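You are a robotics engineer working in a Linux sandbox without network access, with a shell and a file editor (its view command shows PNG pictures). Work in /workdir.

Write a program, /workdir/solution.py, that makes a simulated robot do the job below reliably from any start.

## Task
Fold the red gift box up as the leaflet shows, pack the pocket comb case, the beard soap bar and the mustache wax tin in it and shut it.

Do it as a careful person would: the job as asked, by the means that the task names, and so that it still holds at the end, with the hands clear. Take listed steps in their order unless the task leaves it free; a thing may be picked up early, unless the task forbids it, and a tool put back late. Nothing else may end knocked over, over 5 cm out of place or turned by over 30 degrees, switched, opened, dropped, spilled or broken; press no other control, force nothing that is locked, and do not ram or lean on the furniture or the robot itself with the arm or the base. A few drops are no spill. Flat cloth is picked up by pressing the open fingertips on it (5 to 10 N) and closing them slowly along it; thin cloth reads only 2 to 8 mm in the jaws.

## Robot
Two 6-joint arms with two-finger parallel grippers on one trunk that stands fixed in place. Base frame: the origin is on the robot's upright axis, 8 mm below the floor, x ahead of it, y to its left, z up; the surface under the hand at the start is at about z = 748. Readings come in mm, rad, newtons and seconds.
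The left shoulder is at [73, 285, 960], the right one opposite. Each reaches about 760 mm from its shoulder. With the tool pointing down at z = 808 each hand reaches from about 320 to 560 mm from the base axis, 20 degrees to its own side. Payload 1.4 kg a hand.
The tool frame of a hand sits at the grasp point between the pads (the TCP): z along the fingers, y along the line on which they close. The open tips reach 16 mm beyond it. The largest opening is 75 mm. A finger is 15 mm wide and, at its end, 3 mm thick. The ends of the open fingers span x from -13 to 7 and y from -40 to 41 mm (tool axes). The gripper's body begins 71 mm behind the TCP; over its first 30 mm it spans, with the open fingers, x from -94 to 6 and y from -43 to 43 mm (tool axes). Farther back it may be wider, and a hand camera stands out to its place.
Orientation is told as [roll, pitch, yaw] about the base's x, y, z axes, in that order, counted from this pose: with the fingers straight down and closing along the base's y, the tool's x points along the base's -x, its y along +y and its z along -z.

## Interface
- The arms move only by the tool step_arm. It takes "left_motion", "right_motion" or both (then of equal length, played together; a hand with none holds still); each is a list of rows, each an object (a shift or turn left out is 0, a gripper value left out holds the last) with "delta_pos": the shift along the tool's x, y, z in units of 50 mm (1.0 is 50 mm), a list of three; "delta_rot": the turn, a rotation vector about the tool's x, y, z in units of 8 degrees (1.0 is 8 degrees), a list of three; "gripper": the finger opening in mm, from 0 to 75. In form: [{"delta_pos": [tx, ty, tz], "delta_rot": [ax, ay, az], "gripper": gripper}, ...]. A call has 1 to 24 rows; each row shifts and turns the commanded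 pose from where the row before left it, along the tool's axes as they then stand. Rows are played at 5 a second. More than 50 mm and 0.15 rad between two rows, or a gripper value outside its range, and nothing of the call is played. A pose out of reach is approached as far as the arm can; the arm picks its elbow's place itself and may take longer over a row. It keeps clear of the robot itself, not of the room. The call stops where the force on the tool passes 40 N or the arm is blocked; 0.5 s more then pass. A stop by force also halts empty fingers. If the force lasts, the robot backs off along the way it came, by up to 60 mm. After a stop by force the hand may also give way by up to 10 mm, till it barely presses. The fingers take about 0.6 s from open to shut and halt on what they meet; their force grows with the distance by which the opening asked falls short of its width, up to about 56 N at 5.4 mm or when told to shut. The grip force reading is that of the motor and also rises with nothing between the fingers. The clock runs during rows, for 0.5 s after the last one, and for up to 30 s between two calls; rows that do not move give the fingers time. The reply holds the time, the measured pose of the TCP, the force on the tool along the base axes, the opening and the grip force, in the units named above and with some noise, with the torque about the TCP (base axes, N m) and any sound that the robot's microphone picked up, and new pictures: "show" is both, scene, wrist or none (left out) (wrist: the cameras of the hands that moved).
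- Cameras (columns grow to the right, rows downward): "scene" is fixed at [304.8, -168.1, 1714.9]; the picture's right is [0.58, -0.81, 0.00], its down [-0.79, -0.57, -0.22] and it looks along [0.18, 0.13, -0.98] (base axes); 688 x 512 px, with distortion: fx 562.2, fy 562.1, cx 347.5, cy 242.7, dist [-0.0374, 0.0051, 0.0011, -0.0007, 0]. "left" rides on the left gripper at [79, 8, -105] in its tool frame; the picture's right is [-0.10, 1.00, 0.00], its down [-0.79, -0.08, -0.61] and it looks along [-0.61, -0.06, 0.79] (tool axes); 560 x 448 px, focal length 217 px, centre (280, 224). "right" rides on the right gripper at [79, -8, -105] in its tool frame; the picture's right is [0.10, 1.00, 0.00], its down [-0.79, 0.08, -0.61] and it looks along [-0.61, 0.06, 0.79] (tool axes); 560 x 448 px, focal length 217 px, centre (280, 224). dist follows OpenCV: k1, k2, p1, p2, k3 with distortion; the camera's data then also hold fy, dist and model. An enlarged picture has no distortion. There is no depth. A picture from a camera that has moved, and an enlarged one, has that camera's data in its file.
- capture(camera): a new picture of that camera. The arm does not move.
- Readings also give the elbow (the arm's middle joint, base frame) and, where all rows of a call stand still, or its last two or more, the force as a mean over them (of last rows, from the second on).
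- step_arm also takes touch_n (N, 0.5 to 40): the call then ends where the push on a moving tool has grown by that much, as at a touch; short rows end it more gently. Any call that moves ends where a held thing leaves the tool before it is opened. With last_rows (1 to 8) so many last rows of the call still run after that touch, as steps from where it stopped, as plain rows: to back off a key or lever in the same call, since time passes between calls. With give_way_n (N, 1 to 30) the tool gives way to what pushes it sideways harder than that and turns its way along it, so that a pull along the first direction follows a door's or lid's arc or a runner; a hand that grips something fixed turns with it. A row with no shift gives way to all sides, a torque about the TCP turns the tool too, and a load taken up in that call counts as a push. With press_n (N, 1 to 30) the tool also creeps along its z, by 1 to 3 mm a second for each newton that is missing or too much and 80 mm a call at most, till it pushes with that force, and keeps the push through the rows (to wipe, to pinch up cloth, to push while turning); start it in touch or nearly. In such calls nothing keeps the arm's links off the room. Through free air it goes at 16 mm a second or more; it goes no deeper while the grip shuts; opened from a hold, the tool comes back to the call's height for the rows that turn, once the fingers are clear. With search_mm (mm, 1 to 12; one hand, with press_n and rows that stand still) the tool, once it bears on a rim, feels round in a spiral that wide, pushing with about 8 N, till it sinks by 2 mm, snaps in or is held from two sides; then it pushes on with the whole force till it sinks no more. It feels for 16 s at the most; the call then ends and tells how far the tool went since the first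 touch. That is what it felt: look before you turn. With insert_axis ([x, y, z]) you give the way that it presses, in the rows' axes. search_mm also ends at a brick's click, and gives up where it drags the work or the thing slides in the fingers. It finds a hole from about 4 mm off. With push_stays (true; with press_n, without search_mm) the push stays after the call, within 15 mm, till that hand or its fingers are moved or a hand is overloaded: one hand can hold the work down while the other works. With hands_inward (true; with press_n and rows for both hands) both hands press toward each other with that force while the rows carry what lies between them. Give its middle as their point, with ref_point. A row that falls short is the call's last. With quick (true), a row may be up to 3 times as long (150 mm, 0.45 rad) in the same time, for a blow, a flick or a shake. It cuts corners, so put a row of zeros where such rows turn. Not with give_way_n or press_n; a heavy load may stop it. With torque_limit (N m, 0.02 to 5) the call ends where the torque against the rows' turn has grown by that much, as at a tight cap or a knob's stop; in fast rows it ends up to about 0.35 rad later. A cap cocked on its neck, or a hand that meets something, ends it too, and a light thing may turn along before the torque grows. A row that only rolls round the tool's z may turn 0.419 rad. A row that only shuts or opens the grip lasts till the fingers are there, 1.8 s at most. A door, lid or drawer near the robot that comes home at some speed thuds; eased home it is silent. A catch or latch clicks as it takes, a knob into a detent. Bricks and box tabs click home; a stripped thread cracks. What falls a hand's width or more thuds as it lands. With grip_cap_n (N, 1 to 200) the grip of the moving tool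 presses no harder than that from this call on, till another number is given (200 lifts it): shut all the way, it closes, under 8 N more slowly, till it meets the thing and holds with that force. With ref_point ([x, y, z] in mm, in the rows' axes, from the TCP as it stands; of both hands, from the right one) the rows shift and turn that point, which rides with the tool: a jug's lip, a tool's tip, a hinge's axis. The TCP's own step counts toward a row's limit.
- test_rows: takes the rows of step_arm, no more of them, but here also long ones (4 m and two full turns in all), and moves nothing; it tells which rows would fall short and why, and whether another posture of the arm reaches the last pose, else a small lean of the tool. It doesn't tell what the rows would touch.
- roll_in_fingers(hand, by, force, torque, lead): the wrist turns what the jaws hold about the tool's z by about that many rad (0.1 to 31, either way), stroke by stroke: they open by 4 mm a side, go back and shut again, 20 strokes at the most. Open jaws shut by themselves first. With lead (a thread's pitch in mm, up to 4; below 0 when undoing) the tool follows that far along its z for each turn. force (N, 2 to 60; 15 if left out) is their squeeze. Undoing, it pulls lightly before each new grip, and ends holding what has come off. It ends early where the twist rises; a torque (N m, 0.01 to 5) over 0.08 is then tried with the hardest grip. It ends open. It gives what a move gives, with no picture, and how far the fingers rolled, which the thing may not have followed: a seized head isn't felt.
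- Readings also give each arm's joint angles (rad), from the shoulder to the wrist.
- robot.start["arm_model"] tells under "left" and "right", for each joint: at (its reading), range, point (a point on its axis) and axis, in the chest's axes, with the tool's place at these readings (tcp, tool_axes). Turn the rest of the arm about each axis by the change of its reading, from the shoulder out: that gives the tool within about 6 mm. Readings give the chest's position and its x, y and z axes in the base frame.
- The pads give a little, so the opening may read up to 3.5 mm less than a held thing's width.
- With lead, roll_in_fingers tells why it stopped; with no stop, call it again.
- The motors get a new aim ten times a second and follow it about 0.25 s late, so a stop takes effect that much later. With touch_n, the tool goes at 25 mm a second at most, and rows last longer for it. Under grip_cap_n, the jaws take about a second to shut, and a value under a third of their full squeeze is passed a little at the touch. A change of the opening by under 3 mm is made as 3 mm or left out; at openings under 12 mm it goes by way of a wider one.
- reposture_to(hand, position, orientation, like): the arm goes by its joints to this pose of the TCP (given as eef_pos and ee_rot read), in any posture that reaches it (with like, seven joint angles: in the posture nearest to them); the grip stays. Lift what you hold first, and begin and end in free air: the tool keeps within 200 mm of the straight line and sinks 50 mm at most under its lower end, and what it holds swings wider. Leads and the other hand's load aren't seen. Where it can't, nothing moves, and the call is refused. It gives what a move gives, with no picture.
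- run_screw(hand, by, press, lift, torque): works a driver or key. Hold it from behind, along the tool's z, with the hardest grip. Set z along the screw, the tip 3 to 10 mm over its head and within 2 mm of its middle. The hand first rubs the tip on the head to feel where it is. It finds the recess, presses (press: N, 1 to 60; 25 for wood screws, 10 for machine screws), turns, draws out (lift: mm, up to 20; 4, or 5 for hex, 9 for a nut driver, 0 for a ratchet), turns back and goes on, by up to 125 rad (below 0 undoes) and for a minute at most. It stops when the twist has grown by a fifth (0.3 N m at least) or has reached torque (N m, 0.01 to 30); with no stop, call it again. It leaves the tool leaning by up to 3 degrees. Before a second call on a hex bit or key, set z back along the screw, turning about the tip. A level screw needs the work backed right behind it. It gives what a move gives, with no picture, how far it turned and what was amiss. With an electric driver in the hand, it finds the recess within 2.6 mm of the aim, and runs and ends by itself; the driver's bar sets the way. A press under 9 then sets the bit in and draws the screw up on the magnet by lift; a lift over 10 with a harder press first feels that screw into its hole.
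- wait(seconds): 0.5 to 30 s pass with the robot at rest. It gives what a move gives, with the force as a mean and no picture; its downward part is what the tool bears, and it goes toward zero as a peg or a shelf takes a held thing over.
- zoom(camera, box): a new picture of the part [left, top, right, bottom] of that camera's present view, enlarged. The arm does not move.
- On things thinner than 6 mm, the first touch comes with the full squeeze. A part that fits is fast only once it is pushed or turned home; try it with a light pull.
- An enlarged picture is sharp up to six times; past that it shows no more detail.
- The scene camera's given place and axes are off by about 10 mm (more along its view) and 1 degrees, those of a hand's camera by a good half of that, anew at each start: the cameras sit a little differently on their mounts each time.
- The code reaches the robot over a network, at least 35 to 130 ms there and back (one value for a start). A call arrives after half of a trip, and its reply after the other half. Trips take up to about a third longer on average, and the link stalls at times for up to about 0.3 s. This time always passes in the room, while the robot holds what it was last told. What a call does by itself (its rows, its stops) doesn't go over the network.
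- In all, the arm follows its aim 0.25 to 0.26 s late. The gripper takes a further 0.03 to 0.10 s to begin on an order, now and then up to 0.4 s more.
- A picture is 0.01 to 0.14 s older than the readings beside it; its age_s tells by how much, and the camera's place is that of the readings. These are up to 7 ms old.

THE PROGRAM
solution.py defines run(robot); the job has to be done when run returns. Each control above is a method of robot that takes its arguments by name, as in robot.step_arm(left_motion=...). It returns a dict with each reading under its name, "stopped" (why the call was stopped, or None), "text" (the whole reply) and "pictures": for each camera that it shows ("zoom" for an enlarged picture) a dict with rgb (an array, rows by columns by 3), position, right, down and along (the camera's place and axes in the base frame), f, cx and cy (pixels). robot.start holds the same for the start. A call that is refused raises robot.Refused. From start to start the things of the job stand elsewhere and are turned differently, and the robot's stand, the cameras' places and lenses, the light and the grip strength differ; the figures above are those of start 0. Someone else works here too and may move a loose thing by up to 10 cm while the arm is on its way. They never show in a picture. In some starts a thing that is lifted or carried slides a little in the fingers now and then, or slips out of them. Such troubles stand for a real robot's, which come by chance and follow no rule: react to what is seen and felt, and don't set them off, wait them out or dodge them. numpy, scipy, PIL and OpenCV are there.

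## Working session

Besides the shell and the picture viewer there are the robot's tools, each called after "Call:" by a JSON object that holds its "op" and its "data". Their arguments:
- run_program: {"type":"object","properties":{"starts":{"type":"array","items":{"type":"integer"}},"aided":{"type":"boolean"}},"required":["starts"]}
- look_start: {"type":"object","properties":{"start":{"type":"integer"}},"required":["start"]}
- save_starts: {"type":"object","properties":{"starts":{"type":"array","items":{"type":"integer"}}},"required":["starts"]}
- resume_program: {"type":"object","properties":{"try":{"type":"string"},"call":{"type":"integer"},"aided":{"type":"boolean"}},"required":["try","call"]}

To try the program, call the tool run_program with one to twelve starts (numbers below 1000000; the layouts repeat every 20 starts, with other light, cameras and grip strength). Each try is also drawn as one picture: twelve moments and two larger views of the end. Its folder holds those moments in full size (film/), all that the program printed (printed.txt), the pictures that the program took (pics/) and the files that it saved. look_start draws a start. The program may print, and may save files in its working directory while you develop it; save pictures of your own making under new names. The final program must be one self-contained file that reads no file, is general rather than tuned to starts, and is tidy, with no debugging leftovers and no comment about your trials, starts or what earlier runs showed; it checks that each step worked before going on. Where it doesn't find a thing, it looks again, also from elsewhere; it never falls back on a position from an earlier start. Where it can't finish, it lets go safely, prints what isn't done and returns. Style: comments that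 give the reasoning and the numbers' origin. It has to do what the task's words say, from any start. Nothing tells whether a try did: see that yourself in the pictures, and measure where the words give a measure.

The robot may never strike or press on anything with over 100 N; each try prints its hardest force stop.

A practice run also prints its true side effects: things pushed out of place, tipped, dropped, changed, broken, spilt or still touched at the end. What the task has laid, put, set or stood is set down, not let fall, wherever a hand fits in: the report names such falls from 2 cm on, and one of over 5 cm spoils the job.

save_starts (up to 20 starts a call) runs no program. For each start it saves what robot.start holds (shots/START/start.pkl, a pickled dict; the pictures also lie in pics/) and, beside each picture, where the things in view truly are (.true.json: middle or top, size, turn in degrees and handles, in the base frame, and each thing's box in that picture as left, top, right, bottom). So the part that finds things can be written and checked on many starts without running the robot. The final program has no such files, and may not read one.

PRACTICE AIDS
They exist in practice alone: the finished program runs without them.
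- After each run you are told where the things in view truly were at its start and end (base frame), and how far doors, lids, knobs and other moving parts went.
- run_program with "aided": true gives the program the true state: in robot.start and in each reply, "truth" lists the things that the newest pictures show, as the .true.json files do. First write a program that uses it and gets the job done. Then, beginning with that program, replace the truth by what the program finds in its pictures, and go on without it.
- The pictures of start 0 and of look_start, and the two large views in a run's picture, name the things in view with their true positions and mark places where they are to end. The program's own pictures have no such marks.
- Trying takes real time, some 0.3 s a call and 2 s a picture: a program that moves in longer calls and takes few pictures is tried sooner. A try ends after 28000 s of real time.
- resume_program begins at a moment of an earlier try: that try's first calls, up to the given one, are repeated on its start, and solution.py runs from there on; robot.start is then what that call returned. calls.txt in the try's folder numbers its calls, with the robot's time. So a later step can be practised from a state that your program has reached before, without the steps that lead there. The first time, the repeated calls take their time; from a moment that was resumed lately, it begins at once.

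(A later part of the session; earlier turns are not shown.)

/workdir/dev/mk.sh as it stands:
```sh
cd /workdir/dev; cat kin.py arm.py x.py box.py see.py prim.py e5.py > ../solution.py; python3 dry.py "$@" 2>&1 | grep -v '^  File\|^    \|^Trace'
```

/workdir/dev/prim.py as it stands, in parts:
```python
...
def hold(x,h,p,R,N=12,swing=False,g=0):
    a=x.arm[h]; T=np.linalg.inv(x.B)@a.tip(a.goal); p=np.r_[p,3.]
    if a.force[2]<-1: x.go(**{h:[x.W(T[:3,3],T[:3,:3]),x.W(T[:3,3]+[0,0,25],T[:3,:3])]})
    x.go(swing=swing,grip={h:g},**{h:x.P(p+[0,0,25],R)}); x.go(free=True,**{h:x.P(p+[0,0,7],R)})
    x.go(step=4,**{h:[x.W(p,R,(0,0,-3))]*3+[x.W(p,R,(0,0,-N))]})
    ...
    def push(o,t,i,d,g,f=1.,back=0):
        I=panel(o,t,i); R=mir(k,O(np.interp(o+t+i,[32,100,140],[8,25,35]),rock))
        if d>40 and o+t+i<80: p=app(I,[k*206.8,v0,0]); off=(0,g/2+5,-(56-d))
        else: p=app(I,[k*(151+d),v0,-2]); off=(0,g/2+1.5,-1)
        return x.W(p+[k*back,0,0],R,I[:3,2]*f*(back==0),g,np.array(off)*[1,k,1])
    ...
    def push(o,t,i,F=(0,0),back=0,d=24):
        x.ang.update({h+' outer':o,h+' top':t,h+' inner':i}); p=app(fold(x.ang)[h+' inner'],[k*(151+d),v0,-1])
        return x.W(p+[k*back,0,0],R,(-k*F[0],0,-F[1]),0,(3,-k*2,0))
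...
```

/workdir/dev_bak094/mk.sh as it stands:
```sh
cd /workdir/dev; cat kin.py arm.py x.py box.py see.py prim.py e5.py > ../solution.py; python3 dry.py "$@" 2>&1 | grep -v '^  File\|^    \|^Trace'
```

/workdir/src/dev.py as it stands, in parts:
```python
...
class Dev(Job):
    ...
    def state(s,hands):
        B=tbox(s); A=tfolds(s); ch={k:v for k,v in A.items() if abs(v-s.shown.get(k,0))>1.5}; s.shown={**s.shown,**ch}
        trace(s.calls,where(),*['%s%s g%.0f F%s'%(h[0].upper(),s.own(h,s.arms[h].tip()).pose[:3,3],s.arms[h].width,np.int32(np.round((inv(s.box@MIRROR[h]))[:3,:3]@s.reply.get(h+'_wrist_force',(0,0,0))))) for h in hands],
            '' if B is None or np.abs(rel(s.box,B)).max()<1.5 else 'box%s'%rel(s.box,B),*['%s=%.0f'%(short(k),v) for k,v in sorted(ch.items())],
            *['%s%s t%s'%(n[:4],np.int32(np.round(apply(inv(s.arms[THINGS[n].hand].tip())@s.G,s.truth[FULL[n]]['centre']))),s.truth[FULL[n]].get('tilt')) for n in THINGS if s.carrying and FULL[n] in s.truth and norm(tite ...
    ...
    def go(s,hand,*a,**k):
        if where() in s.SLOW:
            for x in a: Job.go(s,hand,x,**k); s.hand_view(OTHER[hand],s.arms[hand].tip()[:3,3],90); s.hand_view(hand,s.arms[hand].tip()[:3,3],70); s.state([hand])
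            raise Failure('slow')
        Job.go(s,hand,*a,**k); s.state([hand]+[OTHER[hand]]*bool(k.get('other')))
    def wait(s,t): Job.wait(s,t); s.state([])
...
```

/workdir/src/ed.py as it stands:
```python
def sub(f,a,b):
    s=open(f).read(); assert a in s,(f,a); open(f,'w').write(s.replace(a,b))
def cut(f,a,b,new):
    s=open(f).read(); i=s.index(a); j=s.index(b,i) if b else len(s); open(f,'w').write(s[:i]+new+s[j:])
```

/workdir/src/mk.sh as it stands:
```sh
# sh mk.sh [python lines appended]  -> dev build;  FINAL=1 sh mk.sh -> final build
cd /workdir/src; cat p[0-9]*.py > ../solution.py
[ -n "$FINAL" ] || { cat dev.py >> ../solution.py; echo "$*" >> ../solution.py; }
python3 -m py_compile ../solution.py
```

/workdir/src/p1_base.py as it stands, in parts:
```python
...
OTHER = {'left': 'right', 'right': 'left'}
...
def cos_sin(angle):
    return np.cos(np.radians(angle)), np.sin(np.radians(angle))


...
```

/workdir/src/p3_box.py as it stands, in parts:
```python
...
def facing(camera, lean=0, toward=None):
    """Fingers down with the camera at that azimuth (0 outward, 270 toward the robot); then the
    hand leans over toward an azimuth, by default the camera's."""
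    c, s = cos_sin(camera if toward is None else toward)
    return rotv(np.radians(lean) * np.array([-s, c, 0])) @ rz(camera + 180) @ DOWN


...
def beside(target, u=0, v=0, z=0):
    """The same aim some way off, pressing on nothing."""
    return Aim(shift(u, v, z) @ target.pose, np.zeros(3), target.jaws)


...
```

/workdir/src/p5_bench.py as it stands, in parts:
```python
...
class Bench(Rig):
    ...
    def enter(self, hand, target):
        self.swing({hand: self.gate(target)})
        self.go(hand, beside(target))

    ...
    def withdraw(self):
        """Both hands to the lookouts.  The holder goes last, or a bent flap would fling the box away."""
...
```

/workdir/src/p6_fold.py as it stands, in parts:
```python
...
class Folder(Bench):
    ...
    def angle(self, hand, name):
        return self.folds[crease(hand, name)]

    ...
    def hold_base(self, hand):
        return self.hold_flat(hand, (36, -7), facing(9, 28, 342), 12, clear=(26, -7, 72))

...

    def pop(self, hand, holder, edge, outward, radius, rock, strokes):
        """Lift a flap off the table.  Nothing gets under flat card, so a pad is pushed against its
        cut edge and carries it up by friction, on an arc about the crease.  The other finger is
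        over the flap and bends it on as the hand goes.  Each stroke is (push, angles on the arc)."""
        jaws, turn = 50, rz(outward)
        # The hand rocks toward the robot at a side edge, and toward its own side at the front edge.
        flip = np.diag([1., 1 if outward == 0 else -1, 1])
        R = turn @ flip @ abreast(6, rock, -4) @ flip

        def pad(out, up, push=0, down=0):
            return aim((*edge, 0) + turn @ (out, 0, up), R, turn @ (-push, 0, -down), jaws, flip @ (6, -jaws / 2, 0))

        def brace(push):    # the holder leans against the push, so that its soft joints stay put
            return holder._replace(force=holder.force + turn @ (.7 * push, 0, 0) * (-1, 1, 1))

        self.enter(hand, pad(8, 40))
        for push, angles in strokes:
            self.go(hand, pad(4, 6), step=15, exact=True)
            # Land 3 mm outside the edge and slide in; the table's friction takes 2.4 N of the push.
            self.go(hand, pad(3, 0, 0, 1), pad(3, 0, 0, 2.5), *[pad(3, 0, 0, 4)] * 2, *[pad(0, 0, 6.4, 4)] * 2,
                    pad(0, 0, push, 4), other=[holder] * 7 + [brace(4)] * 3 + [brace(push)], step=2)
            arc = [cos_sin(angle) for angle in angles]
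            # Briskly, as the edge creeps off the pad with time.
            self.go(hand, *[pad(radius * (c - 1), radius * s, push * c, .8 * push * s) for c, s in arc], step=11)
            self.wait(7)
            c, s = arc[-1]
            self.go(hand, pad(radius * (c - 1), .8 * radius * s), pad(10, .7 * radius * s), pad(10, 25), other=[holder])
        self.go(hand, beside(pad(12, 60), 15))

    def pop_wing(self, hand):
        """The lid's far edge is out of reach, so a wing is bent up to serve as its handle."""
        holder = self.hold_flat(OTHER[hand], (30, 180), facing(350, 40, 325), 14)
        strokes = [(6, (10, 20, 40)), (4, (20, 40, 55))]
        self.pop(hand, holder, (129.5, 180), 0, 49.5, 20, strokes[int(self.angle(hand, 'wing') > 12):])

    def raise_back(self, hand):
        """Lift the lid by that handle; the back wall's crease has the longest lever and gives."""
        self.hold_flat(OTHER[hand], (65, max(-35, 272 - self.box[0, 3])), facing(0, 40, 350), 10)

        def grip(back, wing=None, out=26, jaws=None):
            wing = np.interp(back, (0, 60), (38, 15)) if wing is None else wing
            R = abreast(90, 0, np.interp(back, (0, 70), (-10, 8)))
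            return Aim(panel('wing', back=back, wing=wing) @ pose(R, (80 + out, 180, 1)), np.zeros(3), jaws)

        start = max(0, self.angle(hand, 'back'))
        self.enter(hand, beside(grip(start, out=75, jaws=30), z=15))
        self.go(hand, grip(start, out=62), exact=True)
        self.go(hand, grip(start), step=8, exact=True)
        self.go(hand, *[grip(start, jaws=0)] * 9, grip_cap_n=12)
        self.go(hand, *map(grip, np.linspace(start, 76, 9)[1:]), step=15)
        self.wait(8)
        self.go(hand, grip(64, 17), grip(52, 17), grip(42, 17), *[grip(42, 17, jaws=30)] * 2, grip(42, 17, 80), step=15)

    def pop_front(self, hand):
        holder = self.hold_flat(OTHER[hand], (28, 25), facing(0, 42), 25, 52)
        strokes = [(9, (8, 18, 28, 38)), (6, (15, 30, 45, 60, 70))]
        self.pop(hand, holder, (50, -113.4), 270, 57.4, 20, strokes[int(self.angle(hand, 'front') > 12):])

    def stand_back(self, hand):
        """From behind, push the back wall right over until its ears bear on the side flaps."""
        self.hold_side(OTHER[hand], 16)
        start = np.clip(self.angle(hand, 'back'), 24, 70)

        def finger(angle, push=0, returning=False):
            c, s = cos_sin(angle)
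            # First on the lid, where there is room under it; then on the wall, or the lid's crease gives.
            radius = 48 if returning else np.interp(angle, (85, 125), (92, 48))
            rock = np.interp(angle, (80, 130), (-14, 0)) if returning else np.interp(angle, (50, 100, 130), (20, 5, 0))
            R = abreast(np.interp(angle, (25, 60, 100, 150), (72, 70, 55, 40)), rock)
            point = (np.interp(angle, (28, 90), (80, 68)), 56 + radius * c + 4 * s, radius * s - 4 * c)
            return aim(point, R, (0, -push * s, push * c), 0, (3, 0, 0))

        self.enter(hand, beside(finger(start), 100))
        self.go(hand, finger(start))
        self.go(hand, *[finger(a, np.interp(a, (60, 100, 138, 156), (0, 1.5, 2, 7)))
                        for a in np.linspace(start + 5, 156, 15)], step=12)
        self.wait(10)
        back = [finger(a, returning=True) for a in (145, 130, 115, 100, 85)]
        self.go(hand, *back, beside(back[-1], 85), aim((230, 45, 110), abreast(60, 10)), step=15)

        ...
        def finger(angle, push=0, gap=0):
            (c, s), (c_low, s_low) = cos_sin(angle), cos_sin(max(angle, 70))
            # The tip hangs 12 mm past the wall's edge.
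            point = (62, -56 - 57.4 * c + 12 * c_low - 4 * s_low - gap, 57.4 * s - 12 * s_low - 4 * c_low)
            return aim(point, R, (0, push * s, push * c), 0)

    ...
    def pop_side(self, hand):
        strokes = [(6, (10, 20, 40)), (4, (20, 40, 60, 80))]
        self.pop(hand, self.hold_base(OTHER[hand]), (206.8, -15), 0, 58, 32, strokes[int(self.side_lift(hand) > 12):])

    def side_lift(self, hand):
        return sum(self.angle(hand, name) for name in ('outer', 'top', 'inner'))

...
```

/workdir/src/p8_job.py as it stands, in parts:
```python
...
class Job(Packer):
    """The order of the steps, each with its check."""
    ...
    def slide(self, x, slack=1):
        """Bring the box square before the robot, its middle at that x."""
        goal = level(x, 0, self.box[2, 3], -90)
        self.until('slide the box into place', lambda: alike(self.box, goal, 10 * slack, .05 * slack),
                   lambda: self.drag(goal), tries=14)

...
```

```bash
cd /workdir/src && cat p4a_see.py
```

```text
# ---------------------------------------------------------------------------- seeing

def camera_pose(picture):
    axes = np.column_stack([picture['right'], picture['down'], picture['along']])
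    return pose(nearest_rotation(axes), picture['position'])


class View:
    """A picture without distortion, and the best known pose T of its camera."""

    def __init__(self, picture, T):
        self.T, self.focal = T, picture['f']
        self.centre = np.array([picture['cx'], picture['cy']]) - .5
        self.rgb = cv2.GaussianBlur(np.float32(picture['rgb']), (0, 0), .7)

    def project(self, points, T=None):
        T = self.T if T is None else T
        local = (points - T[:3, 3]) @ T[:3, :3]
        return self.centre + self.focal * local[..., :2] / np.maximum(local[..., 2:], 1)

    def on_plane(self, pixels, z, T=None):
        T = self.T if T is None else T
        rays = np.c_[(pixels - self.centre) / self.focal, np.ones(len(pixels))] @ T[:3, :3].T
        return T[:3, 3] + rays * ((z - T[2, 3]) / np.minimum(rays[:, 2], -.02))[:, None]

    def colour(self, pixels):
        pixels = np.float32(np.clip(pixels, -9, 9999))
        return cv2.remap(self.rgb, pixels[..., 0], pixels[..., 1], cv2.INTER_LINEAR)

    def plan(self, xs, ys, z):
        """The level z as seen from straight above: a row for each y, a column for each x."""
        return self.colour(self.project(np.stack(np.meshgrid(xs, ys, [z]), -1)[:, :, 0]))


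def is_red(rgb):
    return (rgb[..., 0] > 1.7 * rgb[..., 1]) & (rgb[..., 0] > 35)


def rim_points(outline, spacing):
    """Points along the longer sides of an anticlockwise outline, and their outward normals."""
    points, normals = [], []
    for a, b in zip(outline[:-1], outline[1:]):
        length, along = norm(b - a), unit(b - a)
        if length >= 8:
            for distance in np.linspace(2, length - 2, max(2, int(length / spacing))):
                points.append((*(a + distance * along), 0))
                normals.append((along[1], -along[0], 0))
    return np.array(points), np.array(normals)


RIM, RIM_NORMAL = rim_points(OUTLINE, 4)
PLAIN = (np.abs(RIM[:, 0]) < 206) | (np.abs(np.abs(RIM[:, 1]) - 29.5) > 12)    # not on the four tabs
RIM, RIM_NORMAL = RIM[PLAIN], RIM_NORMAL[PLAIN]


def spot_blank(view, z):
    """Rough pose of the flat blank: its outline is tried at every place and turn before the robot."""
    xs, ys = np.arange(-120, 881, 5.), np.arange(-600, 601, 5.)
    plan = view.plan(xs, ys, z)
    red = is_red(plan)
    if not red.any():
        return None
    # Red speaks for the blank and bright table against it; dark things may just hide it.
    votes = np.float32(red) - (~red & (plan[..., 1] > .8 * np.median(plan[red, 0])))
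    best, found = 1000, None        # the whole blank has about 3900 cells
    for yaw in range(-180, 180, 5):
        shape = np.zeros((121, 121), 'f')
        cv2.fillPoly(shape, [np.int32(np.round(OUTLINE @ rz(yaw)[:2, :2].T / 5 + 60))], 1)
        match = cv2.matchTemplate(votes, 2 * shape - cv2.dilate(shape, np.ones((7, 7))), cv2.TM_CCORR)
        _, score, _, (i, j) = cv2.minMaxLoc(match)
        if score > best:
            best, found = score, level(xs[i + 60], ys[j + 60], z, yaw)
    return found


def red_to_table(view, pixels, normals, reach):
    """Where red card gives way to bright table along each normal, and whether it does."""
    steps = np.arange(-reach - 3, reach + 3.01, .5)
    rgb = view.colour(pixels[:, None] + normals[:, None] * steps[None, :, None])
    inside, outside, green = rgb[:, :-10], rgb[:, 10:], rgb[..., 1]
    fits = is_red(inside) & (outside[..., 0] < 1.45 * outside[..., 1]) & (outside[..., 1] > .7 * inside[..., 0])
    score = (green[:, 6:-4] - green[:, 4:-6]) * fits / (1 + (steps[5:-5] / reach) ** 2)
    best = score.argmax(1)
    rise = np.maximum(np.diff(np.take_along_axis(green, best[:, None] + np.arange(11), 1)), 0) ** 2
    fine = (rise * (np.arange(10) * .5 + .25)).sum(1) / (rise.sum(1) + 1e-6)
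    # Blur lets the brighter side eat 0.38 pixels into the darker one.
    return pixels + normals * (steps[best] + fine + .38)[:, None], score.max(1) > 4


def locate_camera(view, blank, reaches=(25, 20, 14, 8, 4, 3)):
    """Correct view.T so that the flat blank's rim is where the picture shows it.
    Gives the covariance of the result, or None if the rim does not fit."""
    for reach in reaches:
        rim = RIM.copy()
        faces_camera = ((apply(inv(blank), view.T[:3, 3]) - RIM) * RIM_NORMAL).sum(1) > 0
        rim[:, 2] = np.where(faces_camera, 0, 1.6)      # the card's lower or upper edge shows
        pixels = view.project(apply(blank, rim))
        along = unit(view.project(apply(blank, rim + RIM_NORMAL @ rz(90).T)) - pixels)
        out = view.project(apply(blank, rim + RIM_NORMAL)) - pixels
        out = unit(out - along * (out * along).sum(1)[:, None])
        seen, good = red_to_table(view, pixels, out, reach)
        if good.sum() < 50:
            return None
        points, seen, out = apply(blank, rim[good]), seen[good], out[good]

        def misfit(step):
            return np.r_[((view.project(points, nudge(view.T, step)) - seen) * out).sum(1), step * .01 * reach]

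        fit = least_squares(misfit, np.zeros(6), loss='cauchy', f_scale=reach / 6)
        view.T = nudge(view.T, fit.x)
    return inv(fit.jac.T @ fit.jac) / 4 if (np.abs(fit.fun[:-6]) < .7).mean() > .8 else None


def red_rim(view):
    """Pixels where the largest red patch meets the table, and their outward normals."""
    red = cv2.morphologyEx(np.uint8(is_red(view.rgb)), cv2.MORPH_CLOSE, np.ones((3, 3)))
    contours = cv2.findContours(red, cv2.RETR_EXTERNAL, cv2.CHAIN_APPROX_NONE)[0]
    if not contours:
        return np.zeros((0, 2)), np.zeros((0, 2))
    contour = np.float64(max(contours, key=cv2.contourArea)[:, 0])
    some = slice(0, None, max(3, len(contour) // 260))
    normals = unit(np.roll(contour, -4, 0) - np.roll(contour, 4, 0))[some, ::-1] * (-1, 1)
    pixels, good = red_to_table(view, contour[some], normals, 2)
    return pixels[good], normals[good]


class Calibration:
    """Finds one arm's errors from pictures of the flat blank taken by its hand camera:
    six joint offsets, the camera's place and turn on the hand, the shoulder's shift and tilt."""

    SPREAD = np.array([1, 1, 1, 4, 4, 4, 6, 6, 6, 1, 1, 1, 25, 25, 15, 1.5, 1.5])   # likely sizes

    def __init__(self, arm, blank):
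        self.arm, self.blank = arm, blank
        self.errors, self.joints, self.views, self.rims = np.zeros(17), [], [], []

    def add(self, picture):
        self.arm.nominal_mount = inv(self.arm.reading @ TIP) @ camera_pose(picture)
        self.joints.append(self.arm.q + self.arm.flex(self.arm.q))
        self.views.append(View(picture, None))
        self.rims.append(red_rim(self.views[-1]))

    def unpack(self, errors):
        shoulder = self.arm.chain.points[0]
        base = nudge(shift(*shoulder), np.r_[errors[12:], 0]) @ shift(*-shoulder)
        return np.radians(errors[:6]), base, nudge(self.arm.nominal_mount, errors[6:12])

    def cameras(self, errors):
        offsets, base, mount = self.unpack(errors)
        return [base @ self.arm.chain.forward(q + offsets) @ TIP @ mount for q in self.joints]

    def rough(self, scales):
        """Pair each seen rim point with the nearest like point of the outline, ever more strictly."""
        to_blank = inv(self.blank)
        for scale in scales:
            weight = 10 + 2 * scale
            tree, pairs = cKDTree(np.c_[RIM, RIM_NORMAL * weight]), []
            for T, view, (pixels, normals) in zip(self.cameras(self.errors), self.views, self.rims):
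                T = to_blank @ T
                points = view.on_plane(pixels, 1, T)
                out = unit(np.cross(view.on_plane(pixels + normals[:, ::-1] * (1, -1), 1, T) - points, (0, 0, 1)))
                distance, index = tree.query(np.c_[points, out * weight])
                pixel_size = np.abs(((view.on_plane(pixels + normals, 1, T) - points) * out).sum(1))
                near = distance < 10 + 4 * scale
                pairs.append((view, pixels[near], index[near], scale * (.5 + .5 * pixel_size[near])))

            def misfit(errors):
                return np.concatenate([((view.on_plane(pixels, 1, to_blank @ T) - RIM[i]) * RIM_NORMAL[i]).sum(1) / size
                                       for T, (view, pixels, i, size) in zip(self.cameras(errors), pairs)])

            miss = misfit(self.errors)
            J = np.column_stack([(misfit(self.errors + step) - miss) / 1e-3 for step in 1e-3 * np.eye(17)])
            trust = .3 / (1 + miss ** 2)
            self.errors = self.errors - np.linalg.solve(J.T * trust @ J + np.diag(self.SPREAD ** -2),
                                                        J.T @ (trust * miss) + self.errors / self.SPREAD ** 2)
        self.arm.offsets, self.arm.base, self.arm.mount = self.unpack(self.errors)

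    def fine(self):
        """Locate the camera in each picture and fit the errors to those poses.  True if they agree."""
        weights = []
        for T, view in zip(self.cameras(self.errors), self.views):
            view.T = T
            cov = locate_camera(view, self.blank, (6, 4, 3))
            unmodelled = np.diag([.4, .4, .4, .1, .1, .1]) ** 2
            weights.append(np.zeros((6, 6)) if cov is None else inv(np.linalg.cholesky(cov + unmodelled)))

        def misfit(errors):
            gaps = [inv(view.T) @ T for T, view in zip(self.cameras(errors), self.views)]
            rows = [w @ np.r_[gap[:3, 3], np.degrees(logr(gap[:3, :3]))] for w, gap in zip(weights, gaps)]
            return np.r_[np.ravel(rows), errors / self.SPREAD]

        fit = least_squares(misfit, self.errors, loss='soft_l1', f_scale=2)
        self.errors = fit.x
        self.arm.offsets, self.arm.base, self.arm.mount = self.unpack(self.errors)
        self.agreeing = sum(w.any() and norm(miss) < 6 for w, miss in zip(weights, fit.fun[:-17].reshape(-1, 6)))
        return self.agreeing >= 7


def find_leaflet(view, blank):
    """Pose of the foot of the leaflet's stand (x along it, y away from the robot), or None.
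    The leaflet's lowest row is two drawings in the card's own red, 200 mm apart."""
    xs, ys = np.arange(440, 900, 3.), np.arange(-560, 560, 3.)
    plan = view.plan(xs, ys, blank[2, 3] + 38)
    card = np.median(view.colour(view.project(apply(blank, .7 * RIM))[None])[0], 0)
    red = np.uint8((plan[..., 0] > plan[..., 1] * (card[0] / card[1]) ** .6) & (plan[..., 0] > 35))
    hidden = view.on_plane(view.project(apply(blank, RIM + 4 * RIM_NORMAL)), blank[2, 3] + 38)
    cv2.fillPoly(red, [np.int32((hidden[:, :2] - (xs[0], ys[0])) / 3)], 0)
    _, _, stats, centres = cv2.connectedComponentsWithStats(cv2.morphologyEx(red, cv2.MORPH_CLOSE, np.ones((3, 3))))
    spots = [(xs[0], ys[0]) + 3 * c for c, area in zip(centres, 9 * stats[:, 4]) if 2200 < area < 11000]
    pairs = [(a, b) for a in spots for b in spots if a[1] - b[1] > 160 and norm(a - b) < 225]
    if not pairs:
        return None
    a, b = min(pairs, key=lambda pair: pair[0][0] + pair[1][0])
    return level(*(a + b) / 2, blank[2, 3], np.degrees(np.arctan2(*(b - a)[::-1]))) @ shift(0, -24, 0)


def leaflet_room(leaflet, points):
    """How far the points keep from the leaflet, a board 420 mm wide that leans back by 30 degrees."""
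    if leaflet is None:
        return np.inf
    along, ahead, up = apply(inv(leaflet), points).T
    return np.maximum(.55 * up - ahead, np.abs(along) - 212).min()


def find_table(view, blank):
    """The outline of as much of the table top as the view shows."""
    xs, ys = np.arange(100, 700, 5.), np.arange(-620, 620, 5.)
    around = apply(blank, RIM + 8 * RIM_NORMAL)
    ratio = view.plan(xs, ys, blank[2, 3]) / np.median(view.colour(view.project(around)[None])[0], 0)
    table = np.uint8((ratio.min(2) > .72) & (ratio.max(2) < 1.15 * ratio.min(2)))
    table = cv2.morphologyEx(table, cv2.MORPH_OPEN, np.ones((5, 5)))
    cv2.fillPoly(table, [np.int32((apply(blank, RIM)[:, :2] - (xs[0], ys[0])) / 5)], 1)
    largest = max(cv2.findContours(table, cv2.RETR_EXTERNAL, cv2.CHAIN_APPROX_SIMPLE)[0], key=cv2.contourArea)
    return (xs[0], ys[0]) + 5 * cv2.convexHull(largest)[:, 0]
```

```bash
cd /workdir/runs && cat 098_start2/o.txt | cut -c1-150; for s in 7 11; do cat 098_start$s/o.txt | cut -c1-150; done
```

```text
cal 36 box [285.9 -12.7 741.7] -96 gauge [-8.1 -1.7  2.7] leaflet [640.1 -86.2 -91.1]
-- calibrate 36
75 put_aside c
-- clear_table 79
94 drag mv[0 4 0]
130 pop_wing r Rw=29
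161 raise_back r mv[3 1 0] b=32 Rw=26
-- lift_back_wall 161
188 drag
223 pop_front r f=2
250 pop_front r f=2
282 pop_front r f=2
314 pop_front r f=32
-- lift_front_wall 314
335 stand_back r b=94 Lbe=-17 Rbe=-14 Rw=28
356 flatten_wing r Rw=-2
380 stand_front r f=90 Lfe=-13 Rfe=-13
-- stand_long_walls 380
406 fold_back_ear r b=85 Rbe=91
430 fold_front_ear r Rfe=93
453 fold_back_ear l Lbe=96
478 fold_front_ear l Lfe=96
-- fold_ears 478
510 pop_side l Li=9(26) Lt=30(9)
531 raise_side l Li=11(29) Lo=47 Lt=28(9)
557 crease_ridge l Li=15(33) Lo=52 Lt=60(44)
  !! 590 bear_down:4 heard: click, click
596 roll_side l Lbe=82 Lfe=82(90) Li=96(92) Lo=91 Lt=91
-- fold_left_side 596
627 pop_side r Ri=15(-0) Rt=-9(-0)
661 pop_side r Ri=10(20) Rt=24(13)
684 raise_side r Ri=30(23) Ro=48 Rt=8(17)
714 crease_ridge r mv[-5  0  0] Lbe=81(90) Lfe=81(90) Ri=22 Ro=52 Rt=57
  !! 742 roll_side:28 heard: click, click
758 roll_side r mv[-4 -1 -1] sh0.71 Rfe=106(90) Ri=86 Ro=90 Rt=99
-- fold_right_side 758
798 pack c Rfe=115(90)
  in comb [  9 -17 174]
830 pack s Rfe=101(90) Ro=97(90)
  in soap [ 31  27 177]
872 pack w Rfe=100(90)
  in wax  [-41  18  88]
-- pack_things 875
893 fold_wing l sh0.72 Lw=98 Rfe=101(90)
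911 fold_wing r sh0.71 Rfe=100(90) Rw=95
935 fold_tuck r mv[-4 -1 -1] sh0.69 tk=129
-- fold_flaps 935
957 lower_lid r mv[ -3 -20  -8] sh0.59 b=104(91) Lbe=117 Lw=113(96) l=28(46) Rfe=98(90) tk=94
984 lower_lid r mv[ -5 -10  -6] b=92 Lbe=96(90) Lw=96 l=50 Rbe=99(90) tk=79
1012 tuck_in r Lbe=89 Lw=103(96) l=75 Rbe=98(90) Rw=104(95) tk=97
1027 press_lid r mv[-4  2  0] Lw=119(96) l=84 Rbe=98(90) Rw=103(95)
1041 press_lid r mv[-8  1 -1] Lw=118(96) l=85 Rbe=98(90) Rw=105(95)
1055 press_lid r mv[-4  2 -1] Lw=125(96) l=86 Rbe=98(90) Rw=141(95) tk=90(94)
FAILED 1055 Failure('could not fold the lid') ['shut_lid:1900', 'bend:1796', 'until:1784']
real 1933 s
cal 36 box [335.7  68.1 748.5] -113 gauge [-3.2 -0.5  1.5] leaflet [662.6  85.  -96.1]
-- calibrate 36
  !! 60 put_aside:19 stopped in row 7 (right hand): the held thing left the tool
move the soap bar aside: stopped in row 7 (right hand): the held thing left the tool; the commanded pose is now the measured one
66 put_aside s
97 put_aside s
127 put_aside c
159 put_aside w
-- clear_table 163
175 drag mv[-11   0  -3]
190 drag
225 pop_wing r Rw=3
261 pop_wing r Rw=30
288 raise_back r b=31 Rw=26
-- lift_back_wall 288
314 drag mv[ 1 -6  0]
349 pop_front r f=2
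380 pop_front r f=34
-- lift_front_wall 380
401 stand_back r b=23 Rw=24
422 stand_back r b=23 Rw=24
442 stand_back r b=23 Rw=24
FAILED 442 Failure('could not fold the back') ['stand_long_walls:1847', 'bend:1796', 'until:1784']
real 717 s
cal 36 box [ 308.  -147.7  736. ] -131 gauge [-0.9 -3.2  2. ] leaflet [ 581.3 -163.4  -98. ]
-- calibrate 36
79 put_aside s sh0.67
104 put_aside c sh0.69
141 put_aside w sh0.69
  find err wax tin [-1.9 -4.9]
-- clear_table 145
160 drag mv[ 0  8 -6]
175 drag mv[1 3 0]
208 pop_wing l Lw=2
243 pop_wing l Lw=29
273 raise_back l b=32 Lw=24
-- lift_back_wall 273
292 drag mv[  1 -11   0]
312 drag
  !! 328 pop:19 stopped in row 12 (right hand): the force on the tool passed its limit at 40 N (the readings are from after the stop)
fold the front: stopped in row 12 (right hand): the force on the tool passed its limit at 40 N (the readings are from after the stop); the commanded p
335 pop_front l f=3
369 pop_front l mv[-4  4  0] f=4
405 pop_front l mv[-2  3  0] f=32
-- lift_front_wall 405
426 stand_back l b=25 Lw=11
447 stand_back l b=26 Lw=11
468 stand_back l b=26 Lw=11
FAILED 468 Failure('could not fold the back') ['stand_long_walls:1847', 'bend:1796', 'until:1784']
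real 788 s
```

```bash
cd /workdir/runs && grep -h "pop" 098_start2/trace.txt | cut -c1-170 | head -90
```

```text
105 pop:15 R[113.2 187.7  47. ] g50 F[ 2 -2  0] 
110 pop:17 R[106.9 189.2  12.4] g50 F[-1 -1  0] 
111 pop:19 R[101.3 186.7   3.5] g50 F[ 6 -1  3] L[ 26.5 169.7   2.2] g0 F[ 5 -3 19] 
112 pop:23 R[ 70.1 178.4  29.7] g50 F[ 0 -3  0]  Rw=5
113 pop:24 
114 pop:26 R[112.6 189.2  29.7] g50 F[-1  1 -1] L[ 31.3 170.8   1.1] g0 F[ 2 -3 17] 
119 pop:17 R[111.5 190.5  13.5] g50 F[0 0 2] 
120 pop:19 R[102.2 184.3   3.2] g50 F[ 3 -1  3] L[ 27.2 169.2   1.7] g0 F[ 5 -3 18] 
121 pop:23 R[ 85.8 184.6  37.8] g50 F[2 0 1]  Rw=50
122 pop:24 
123 pop:26 R[113.  184.8  23.3] g50 F[-1  2  0] L[ 30.5 170.3   1.1] g0 F[ 1 -3 20]  Rw=27
124 pop:27 R[132.  186.6  60.4] g50 F[-1 -1  0] 
130 pop_wing r Rw=29
198 pop:15 R[ 43.  -96.1  45.4] g50 F[ 2 -1  0] 
203 pop:17 R[ 43.8 -93.9  10.1] g50 F[0 0 0] 
204 pop:19 R[ 48.7 -83.6   5.3] g50 F[ 1 -8  4] L[32.4 12.9 -3.7] g52 F[ 1  6 26] 
205 pop:23 R[ 36.9 -39.2  50.2] g50 F[-1 -1 -2] 
206 pop:24 
207 pop:26 R[ 45.1 -96.8  30.1] g50 F[0 1 0] L[33.4 15.3 -3.6] g52 F[ 4 -2 29] 
212 pop:17 R[ 43.  -94.5  10.5] g50 F[0 0 0] 
213 pop:19 R[ 46.7 -84.6   5.1] g50 F[ 2 -5  5] L[33.  13.7 -3.8] g52 F[ 2  4 28] box[-0.2  1.8  0.3]
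214 pop:23 R[ 50.  -47.2  52.9] g50 F[ 0 -2  0] box[-0.2  1.8  0.3]
215 pop:24 box[-0.2  1.8  0.3]
216 pop:26 R[ 43.3 -95.4  31.3] g50 F[0 0 1] L[33.4 15.3 -3.9] g52 F[ 4 -3 29] box[-0.2  1.8  0.3]
217 pop:27 R[  60.7 -104.6   63.3] g50 F[ 0 -1 -1] box[-0.2  1.8  0.3]
223 pop_front r f=2
232 pop:15 R[ 40.7 -94.2  45. ] g50 F[ 1 -1  0] 
234 pop:17 R[ 41.8 -92.5  11.3] g50 F[0 0 1] 
235 pop:19 R[ 47.6 -83.5   5.3] g50 F[ 0 -8  3] L[33.4 14.6 -3.8] g52 F[ 1  4 29] 
236 pop:23 R[ 35.1 -37.1  50.4] g50 F[ 0  0 -1] 
237 pop:24 
238 pop:26 R[ 45.4 -97.   29.1] g50 F[-1  1 -1] L[34.3 16.9 -4. ] g52 F[ 3 -2 29] 
239 pop:17 R[ 41.8 -94.3  10.8] g50 F[ 0 -1  1] 
240 pop:19 R[ 47.5 -85.    5.1] g50 F[ 1 -4  4] L[33.7 15.2 -3.9] g52 F[ 3  1 29] box[0.2 1.7 0.2]
241 pop:23 R[ 49.8 -46.6  52.8] g50 F[ 0 -2  0] box[0.2 1.7 0.2]
242 pop:24 box[0.2 1.7 0.2]
243 pop:26 R[ 43.5 -96.1  30.2] g50 F[0 0 1] L[34.  16.9 -3.6] g52 F[ 2 -1 27] box[0.2 1.7 0.2]
244 pop:27 R[  56.9 -101.8   63.8] g50 F[ 0  0 -1] box[0.2 1.7 0.2]
250 pop_front r f=2
261 pop:15 R[ 42.1 -96.9  47.1] g50 F[ 2 -1  1] 
266 pop:17 R[ 43.1 -93.6   9.9] g50 F[-1  1 -1] 
267 pop:19 R[ 46.7 -82.6   6. ] g51 F[ 1 -8  3] L[33.2 12.1 -3.9] g52 F[ 3  3 28] box[-0.1  1.9  0.4]
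268 pop:23 R[ 38.7 -40.2  49.2] g50 F[ 0 -1 -1] box[-0.1  1.9  0.4]
269 pop:24 box[-0.1  1.9  0.4]
270 pop:26 R[ 46.1 -97.8  27.9] g50 F[-1  2  0] L[34.1 14.8 -3.8] g52 F[ 3 -2 29] box[-0.1  1.9  0.4]
271 pop:17 R[ 41.6 -94.   11. ] g50 F[ 0 -1  2] box[-0.1  1.9  0.4]
272 pop:19 R[ 47.  -84.    4.8] g51 F[ 1 -6  4] L[33.2 12.9 -4.2] g52 F[ 3  3 27] box[-0.1  1.9  0.4]
273 pop:23 R[ 49.5 -47.7  51.9] g50 F[ 2 -2  0] box[-0.1  1.9  0.4]
274 pop:24 box[-0.1  1.9  0.4]
275 pop:26 R[ 43.6 -93.9  31.2] g50 F[1 0 1] L[34.  14.7 -3.7] g52 F[ 3 -4 29] box[-0.1  1.9  0.4]
276 pop:27 R[  55.9 -101.5   65.5] g50 F[-3  0 -1] box[-0.1  1.9  0.4]
282 pop_front r f=2
293 pop:15 R[ 41.7 -97.   46.7] g50 F[ 1 -1  1] 
298 pop:17 R[ 43.5 -95.9   9.3] g50 F[ 1  0 -1] 
299 pop:19 R[ 46.5 -83.7   5.6] g51 F[ 1 -7  2] L[31.1 10.6 -3.9] g52 F[ 2  4 28] 
300 pop:23 R[ 42.6 -46.4  44.9] g50 F[-1  0 -1]  f=7
301 pop:24 
302 pop:26 R[ 45.1 -97.6  30.6] g50 F[-1  1  0] L[32.3 13.5 -3.7] g52 F[ 3 -2 28] 
303 pop:17 R[ 40.9 -93.7  11.5] g50 F[2 0 0] 
304 pop:19 R[ 46.9 -83.6   5.4] g51 F[ 1 -6  1] L[30.9 11.4 -4.2] g52 F[ 2  2 28] 
305 pop:23 R[ 47.7 -60.2  47.9] g51 F[ 0 -3  0]  f=57
306 pop:24 
307 pop:26 R[ 43.5 -96.7  30.5] g50 F[0 1 1] L[32.7 14.  -4. ] g52 F[ 0 -3 28]  f=31
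308 pop:27 R[  57.5 -104.8   62.6] g50 F[ 1 -1 -2] 
314 pop_front r f=32
489 pop:15 L[191.2  -6.5  47. ] g50 F[1 0 0] 
490 pop:17 L[187.1  -7.7  11.6] g50 F[0 0 1] 
491 pop:19 L[183.6 -10.7   6.4] g50 F[ 6 -4 11] R[ 34.5 -13.2   2.3] g0 F[ 3 -2 14] 
492 pop:23 L[169.8 -11.3  38.4] g50 F[4 0 0]  Li=18 Lt=15
493 pop:24 
494 pop:26 L[188.6  -7.8  30.8] g50 F[-1  1  0] R[ 38.  -13.    1.4] g0 F[ 0 -1 14]  Li=5 Lt=2
499 pop:17 L[187.2  -7.1  12.6] g50 F[0 1 0] 
500 pop:19 L[185.3  -9.9   6.4] g50 F[ 4 -2  6] R[ 34.9 -13.6   2. ] g0 F[ 3 -2 15] 
501 pop:23 L[141.5 -14.1  56.4] g50 F[ 2 -1  1]  Li=49 Lo=4 Lt=21
502 pop:24 
503 pop:26 L[192.1  -6.9  31.8] g50 F[0 1 0] R[ 37.8 -12.8   1.4] g0 F[ 0 -1 15]  Li=26 Lo=0 Lt=9
504 pop:27 L[209.   -6.   67.7] g50 F[ 0  0 -1] 
510 pop_side l Li=9(26) Lt=30(9)
604 pop:15 R[193.1  -8.3  40.7] g50 F[1 0 0] 
608 pop:17 R[186.6  -8.   11.1] g50 F[ 0  1 -1] 
609 pop:19 R[184.2 -12.5   5.3] g50 F[ 7 -4 11] L[ 37.8 -11.3   3.6] g0 F[ 5 -2 17] 
610 pop:23 R[152.8 -13.4  38.9] g50 F[ 0  0 -1] 
611 pop:24 
612 pop:26 R[192.3  -9.5  26.6] g50 F[ 0 -1  2] L[ 39.5 -11.5   2.8] g0 F[ 2 -1 16] 
616 pop:17 R[188.5  -8.2  10.7] g50 F[-1  1  0] 
617 pop:19 R[183.9 -11.4   5.4] g50 F[ 5 -5 11] L[ 38.  -11.3   3.4] g0 F[ 3 -1 15] 
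618 pop:23 R[137.4 -19.8  51.3] g50 F[ 2 -1  0] 
619 pop:24 
620 pop:26 R[191.7  -7.6  29.7] g50 F[1 0 2] L[ 40.2 -10.8   2.9] g0 F[ 1 -1 16] 
621 pop:27 R[210.1  -8.5  64.5] g50 F[ 0  0 -2] 
```

```bash
cd /workdir/src && python3 - <<'E'
from ed import *
f='p6_fold.py'
cut(f,"        self.enter(hand, pad(8, 40))","    def pop_wing",'''        def stroke(push, angles, step, seconds=0):
            self.go(hand, pad(4, 6), step=15, exact=True)
            # Land 3 mm outside the edge and slide in; the table's friction takes 2.4 N of the push.
            self.go(hand, pad(3, 0, 0, 1), pad(3, 0, 0, 2.5), *[pad(3, 0, 0, 4)] * 2, *[pad(0, 0, 6.4, 4)] * 2,
                    pad(0, 0, push, 4), other=[holder] * 7 + [brace(4)] * 3 + [brace(push)], step=2)
            arc = [cos_sin(angle) for angle in angles]
            self.go(hand, *[pad(radius * (c - 1), radius * s, push * c, .7 * push * s) for c, s in arc], step=step)
            if seconds:
                self.wait(seconds)
            c, s = arc[-1]
            self.go(hand, pad(radius * (c - 1), .8 * radius * s), pad(10, .7 * radius * s), pad(10, 25), other=[holder])

        self.enter(hand, pad(8, 40))
        # The edge of a flat flap creeps off the very tip within half a second.  A flick takes it far
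        # enough meanwhile to leave it a few millimetres up, where the pad then has a lasting hold.
        for _ in range(flicks):
            stroke(push, self.FLICK, 40)
        stroke(.67 * push, np.linspace(0, top, 5)[1:], 11, 7)
        self.go(hand, beside(pad(12, 60), 15))

    FLICK = (25, 48)

''')
sub(f,"radius, rock, strokes):","radius, rock, push, top, flicks):")
sub(f,"  Each stroke is (push, angles on the arc).","")
cut(f,"        strokes = [(6, (10, 20, 40)), (4, (20, 40, 55))]","\n    def raise_back","        self.pop(hand, holder, (129.5, 180), 0, 49.5, 20, push=6, top=55, flicks=2 * (self.angle(hand, 'wing') < 12))\n")
cut(f,"        strokes = [(9, (8,","\n    def stand_back","        self.pop(hand, holder, (50, -113.4), 270, 57.4, 20, push=9, top=70, flicks=2 * (self.angle(hand, 'front') < 12))\n")
cut(f,"        strokes = [(6, (10, 20, 40)), (4, (20, 40, 60, 80))]","\n    def side_lift","        holder = self.hold_base(OTHER[hand])\n        self.pop(hand, holder, (206.8, -15), 0, 58, 32, push=6, top=80, flicks=2 * (self.side_lift(hand) < 12))\n")
sub(f,"facing(0, 42), 25, 52)","facing(0, 42), 22, 52)")
sub(f,"np.interp(angle, (85, 125), (92, 48))","np.interp(angle, (50, 85, 125), (100, 92, 48))")
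sub(f,"point = (np.interp(angle, (28, 90), (80, 68)),","point = (np.interp(angle, (28, 50, 100), (72, 62, 68)),")
sub(f,"""        self.enter(hand, beside(finger(start), 100))
        self.go(hand, finger(start))
""","""        self.enter(hand, beside(finger(start), 100, 0, -4))
        self.go(hand, beside(finger(start), z=-4))
""")
E
cat > x.py <<'E'
def lift_front_wall(s):
    Job.slide(s,385)
    for f,h in (s.pop_front,'right'),(s.pop_side,'right'),(s.pop_side,'left'):
        f(h); s.withdraw()
Dev.lift_front_wall=lift_front_wall
RESUME=('098_start2','lift_back_wall'); UNTIL='lift_front_wall'
E
sed -i 's/if abs(v-s.shown.get(k,0))>1.5}/if abs(v-s.shown.get(k,0))>(.4 if v<6 else 1.5)}/; s/\[.%s=%.0f.%(short(k),v) for k,v in sorted(ch.items())\]/["%s=%.*f"%(short(k),int(abs(v)<6),v) for k,v in sorted(ch.items())]/' dev.py
sh mk.sh "$(cat x.py)"; grep -n "int(abs(v)<6)" dev.py | wc -l
```

```text
1
```

Call:
{"op": "resume_program", "data": {"try": "098_start2", "call": 161, "aided": true}}

```text
start 2: the program ran to its end; ended at 448 s after 119 calls; force stops 0; side effects: none; picture: runs/100_start2/film.png
truly, at the start (base frame, mm): red gift box middle [294.0, -11.0, 740.0], turned -96.0 degrees; pocket comb case middle [451.0, -274.0, 747.0], turned 103.0 degrees; red gift box inside top [298.0, -12.0, 741.0], turned -96.0 degrees; beard soap bar middle [376.0, -442.0, 749.0], turned -41.0 degrees; mustache wax tin middle [416.0, 338.0, 748.0], turned 178.0 degrees; red gift box front wall middle [210.0, -2.0, 740.0], turned to 0.0 degrees (shut 90.0, open 0.0); red gift box left outer wall middle [306.0, 106.0, 740.0], turned to -0.0 degrees (shut 90.0, open 0.0); red gift box left front ear middle [223.0, 107.0, 740.0], turned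 to -0.0 degrees (shut 90.0, open 0.0); red gift box left wall top middle [310.0, 137.0, 740.0], turned to 0.0 degrees (shut 90.0, open 0.0); red gift box right wall top middle [279.0, -159.0, 740.0], turned to 0.0 degrees (shut 90.0, open 0.0); red gift box right inner wall middle [276.0, -190.0, 740.0], turned to 0.0 degrees (shut 90.0, open 0.0); red gift box back wall middle [379.0, -20.0, 740.0], turned to -0.0 degrees (shut 90.0, open 0.0); red gift box right outer wall middle [282.0, -128.0, 740.0], turned to -0.0 degrees (shut 90.0, open 0.0); red gift box left back ear middle [389.0, 90.0, 740.0], turned to 0.0 degrees (shut 90.0, open 0.0); red gift box left inner wall middle [313.0, 167.0, 740.0], turned to 0.0 degrees (shut 90.0, open 0.0); red gift box right back ear middle [366.0, -130.0, 740.0], turned to 0.0 degrees (shut 90.0, open 0.0)
truly, at the end (base frame, mm): red gift box middle [393.0, -1.0, 740.0], turned -89.0 degrees; pocket comb case middle [446.0, -361.0, 747.0], turned 164.0 degrees; red gift box inside top [397.0, -1.0, 741.0], turned -89.0 degrees; beard soap bar middle [376.0, -442.0, 749.0], turned -41.0 degrees; mustache wax tin middle [416.0, 338.0, 748.0], turned 178.0 degrees; red gift box right inner wall middle [397.0, -176.0, 758.0], turned to 28.9 degrees (shut 90.0, open 0.0); red gift box left inner wall middle [390.0, 174.0, 756.0], turned to 21.5 degrees (shut 90.0, open 0.0); red gift box right wall top middle [396.0, -150.0, 741.0], turned to 6.8 degrees (shut 90.0, open 0.0); red gift box left wall top middle [391.0, 147.0, 741.0], turned to 9.8 degrees (shut 90.0, open 0.0); red gift box right front ear middle [312.0, -113.0, 741.0], turned to 0.0 degrees (shut 90.0, open 0.0); red gift box right outer wall middle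 [396.0, -119.0, 741.0], turned to 0.4 degrees (shut 90.0, open 0.0); red gift box left front ear middle [308.0, 108.0, 741.0], turned to 1.2 degrees (shut 90.0, open 0.0); red gift box left outer wall middle [391.0, 116.0, 740.0], turned to 0.0 degrees (shut 90.0, open 0.0); red gift box right back ear middle [475.0, -110.0, 755.0], turned to 0.0 degrees (shut 90.0, open 0.0); red gift box left back ear middle [471.0, 111.0, 755.0], turned to 0.0 degrees (shut 90.0, open 0.0); red gift box right lid wing middle [544.0, -98.0, 808.0], turned to 24.3 degrees (shut 90.0, open 0.0)
truly, parts that move: red gift box front wall turns from 90 (shut) to 0 (open) degrees: 0 at the start, 0 to 0.4 on the way, 0.4 at the end; red gift box left outer wall turns from 90 (shut) to 0 (open) degrees: -0 at the start, -0 to 7.4 on the way, 0 at the end; red gift box left front ear turns from 90 (shut) to 0 (open) degrees: -0 at the start, -0 to 1.3 on the way, 1.2 at the end; red gift box left wall top turns from 90 (shut) to 0 (open) degrees: 0 at the start, -0.1 to 23.1 on the way, 9.8 at the end; red gift box right wall top turns from 90 (shut) to 0 (open) degrees: 0 at the start, -0.1 to 17.7 on the way, 6.8 at the end; red gift box right inner wall turns from 90 (shut) to 0 (open) degrees: 0 at the start, 0 to 52.8 on the way, 28.9 at the end; red gift box back wall turns from 90 (shut) to 0 (open) degrees: -0 at the start, -0 to 67.7 on the way, 31.2 at the end; red gift box right outer wall turns from 90 (shut) to 0 (open) degrees: -0 at the start, -0 to 5.4 on the way, 0.4 at the end
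```

```bash
cd /workdir/runs && grep -h "stroke" 100_start2/trace.txt | cut -c1-150 | head -60
```

```text
197 stroke:1 R[ 41.8 -94.3  11.1] g50 F[ 0 -1  0] 
198 stroke:3 R[ 48.9 -83.1   5.6] g50 F[ 2 -7  3] L[32.  13.  -3.2] g52 F[ 2  4 25] box[0.1 2.  0.4]
199 stroke:6 R[ 38.2 -39.8  54.9] g50 F[ 0  1 -1] box[0.1 2.  0.4]
200 stroke:10 R[ 42.5 -97.2  31.8] g50 F[1 1 1] L[32.4 16.2 -1.4] g52 F[ 2 -2 25] box[0.1 2.  0.4]
205 stroke:1 R[ 42.1 -93.7  10.3] g50 F[-1  2  0] box[0.1 2.  0.4]
206 stroke:3 R[ 47.  -83.    5.7] g50 F[ 2 -8  4] L[32.2 12.9 -3.5] g52 F[ 2  4 26] box[0.1 2.  0.4]
207 stroke:6 R[ 36.9 -38.6  55.8] g50 F[-1  1 -1] box[0.1 2.  0.4]
208 stroke:10 R[ 42.2 -97.   32.6] g50 F[-1  1  1] L[32.6 16.7 -1.5] g52 F[ 1 -3 26] box[0.1 2.  0.4]
210 stroke:1 R[ 41.7 -94.5  10.8] g50 F[1 0 0] box[0.1 2.  0.4]
211 stroke:3 R[ 47.5 -83.7   5.1] g50 F[ 2 -6  5] L[32.2 14.1 -3.1] g52 F[ 2  2 24] box[-0.1  2.2  0.7] l=0.3
212 stroke:6 R[ 47.4 -46.5  52.2] g50 F[ 1 -3  0] box[-0.1  2.2  0.7]
213 stroke:8 box[-0.1  2.2  0.7]
214 stroke:10 R[ 41.4 -97.4  32.3] g50 F[0 0 0] L[32.4 16.7 -1.9] g52 F[ 3 -4 26] box[-0.1  2.2  0.7]
230 stroke:1 R[185.2  -9.9  11.3] g50 F[ 0  2 -1] box[0.8 3.2 0.7]
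231 stroke:3 R[182.2 -11.2   6.4] g51 F[ 6 -3  8] L[ 34.1 -11.6   3.3] g0 F[ 4 -2 17] box[0.8 3.2 0.7]
232 stroke:6 R[168.9 -11.8  45.6] g50 F[6 1 2] box[0.8 3.2 0.7] Ri=24 Rt=17
233 stroke:10 R[190.9  -7.8  32.9] g50 F[ 0 -2  0] L[ 37.2 -10.6   2.9] g0 F[ 2 -1 17] box[0.8 3.2 0.7] Ri=5.5 Rt=1.0
234 stroke:1 R[188.3  -8.2  11.7] g50 F[0 0 1] box[0.8 3.2 0.7]
235 stroke:3 R[181.7 -12.4   6.1] g51 F[ 7 -3  9] L[ 34.6 -11.4   3.6] g0 F[ 5 -3 15] box[1.  3.2 0.7]
236 stroke:6 R[163.8 -13.   44.2] g50 F[3 0 0] box[1.  3.2 0.7] Ri=31 Rt=18
237 stroke:10 R[189.7  -7.   30.8] g50 F[ 1 -1  1] L[ 38.  -10.2   2.9] g0 F[ 2 -1 17] box[1.  3.2 0.7] Ri=12 Rt=4.1
238 stroke:1 R[188.   -7.7  10.9] g50 F[0 1 1] box[1.  3.2 0.7]
239 stroke:3 R[184.8 -10.5   5.7] g50 F[ 5 -2  7] L[ 35.2 -11.2   3.6] g0 F[ 5 -2 17] box[1.  3.2 0.7] Ri=10 Rt=2.0
240 stroke:6 R[140.6 -12.8  56.6] g50 F[2 0 0] box[1.  3.2 0.7] Ri=53 Ro=5.4 Rt=18
241 stroke:8 box[1.  3.2 0.7]
242 stroke:10 R[189.7  -7.4  31.1] g50 F[0 0 1] L[ 36.6 -10.9   3.1] g0 F[ 1 -2 18] box[1.  3.2 0.7] Ri=29 Ro=0.5 Rt=7
256 stroke:1 L[187.2  -8.5  10.6] g50 F[ 1 -2 -1] box[1.  3.2 0.7]
257 stroke:3 L[182.7  -8.8   6.4] g50 F[ 7 -2 10] R[ 36.8 -11.1   2.3] g0 F[ 5 -1 17] box[1.  3.2 0.7]
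258 stroke:6 L[166.  -10.3  43.5] g50 F[5 0 1] box[1.6 3.2 0.7] Li=22 Lt=18
259 stroke:10 L[190.1  -7.8  31.6] g50 F[-1  0  1] R[ 38.7 -11.9   1.6] g0 F[ 0 -1 15] box[1.6 3.2 0.7] Li=6 Lt=3.3
264 stroke:1 L[187.1  -7.3  11.9] g50 F[0 1 0] box[1.6 3.2 0.7]
265 stroke:3 L[184.5  -9.9   6.6] g50 F[ 6 -2  8] R[ 36.7 -11.2   2.4] g0 F[ 6 -2 16] box[1.4 3.2 0.6]
266 stroke:6 L[158.1 -11.5  45.4] g50 F[3 2 1] box[1.6 3.2 0.7] Li=31 Lt=22
267 stroke:10 L[190.   -8.   32.2] g50 F[-1  0  1] R[ 39.3 -11.6   1.7] g0 F[ 0 -1 16] box[1.6 3.2 0.7] Li=12 Lt=7
272 stroke:1 L[187.4  -8.   11.8] g50 F[ 0  2 -1] box[1.6 3.2 0.7]
273 stroke:3 L[185.5 -11.1   6.2] g50 F[ 5 -4 11] R[ 37.2 -11.3   1.9] g0 F[ 4 -1 16] box[1.6 3.2 0.7] Li=7 Lt=1.9
274 stroke:6 L[141.  -13.5  56.7] g50 F[ 2 -1  0] box[1.6 3.2 0.7] Li=42 Lo=7 Lt=23
275 stroke:8 box[1.4 3.2 0.8]
276 stroke:10 L[192.7  -7.2  30.8] g50 F[0 0 1] R[ 38.8 -11.7   1.6] g0 F[ 1 -2 16] box[1.4 3.2 0.8] Li=22 Lo=0.0 Lt=10
```

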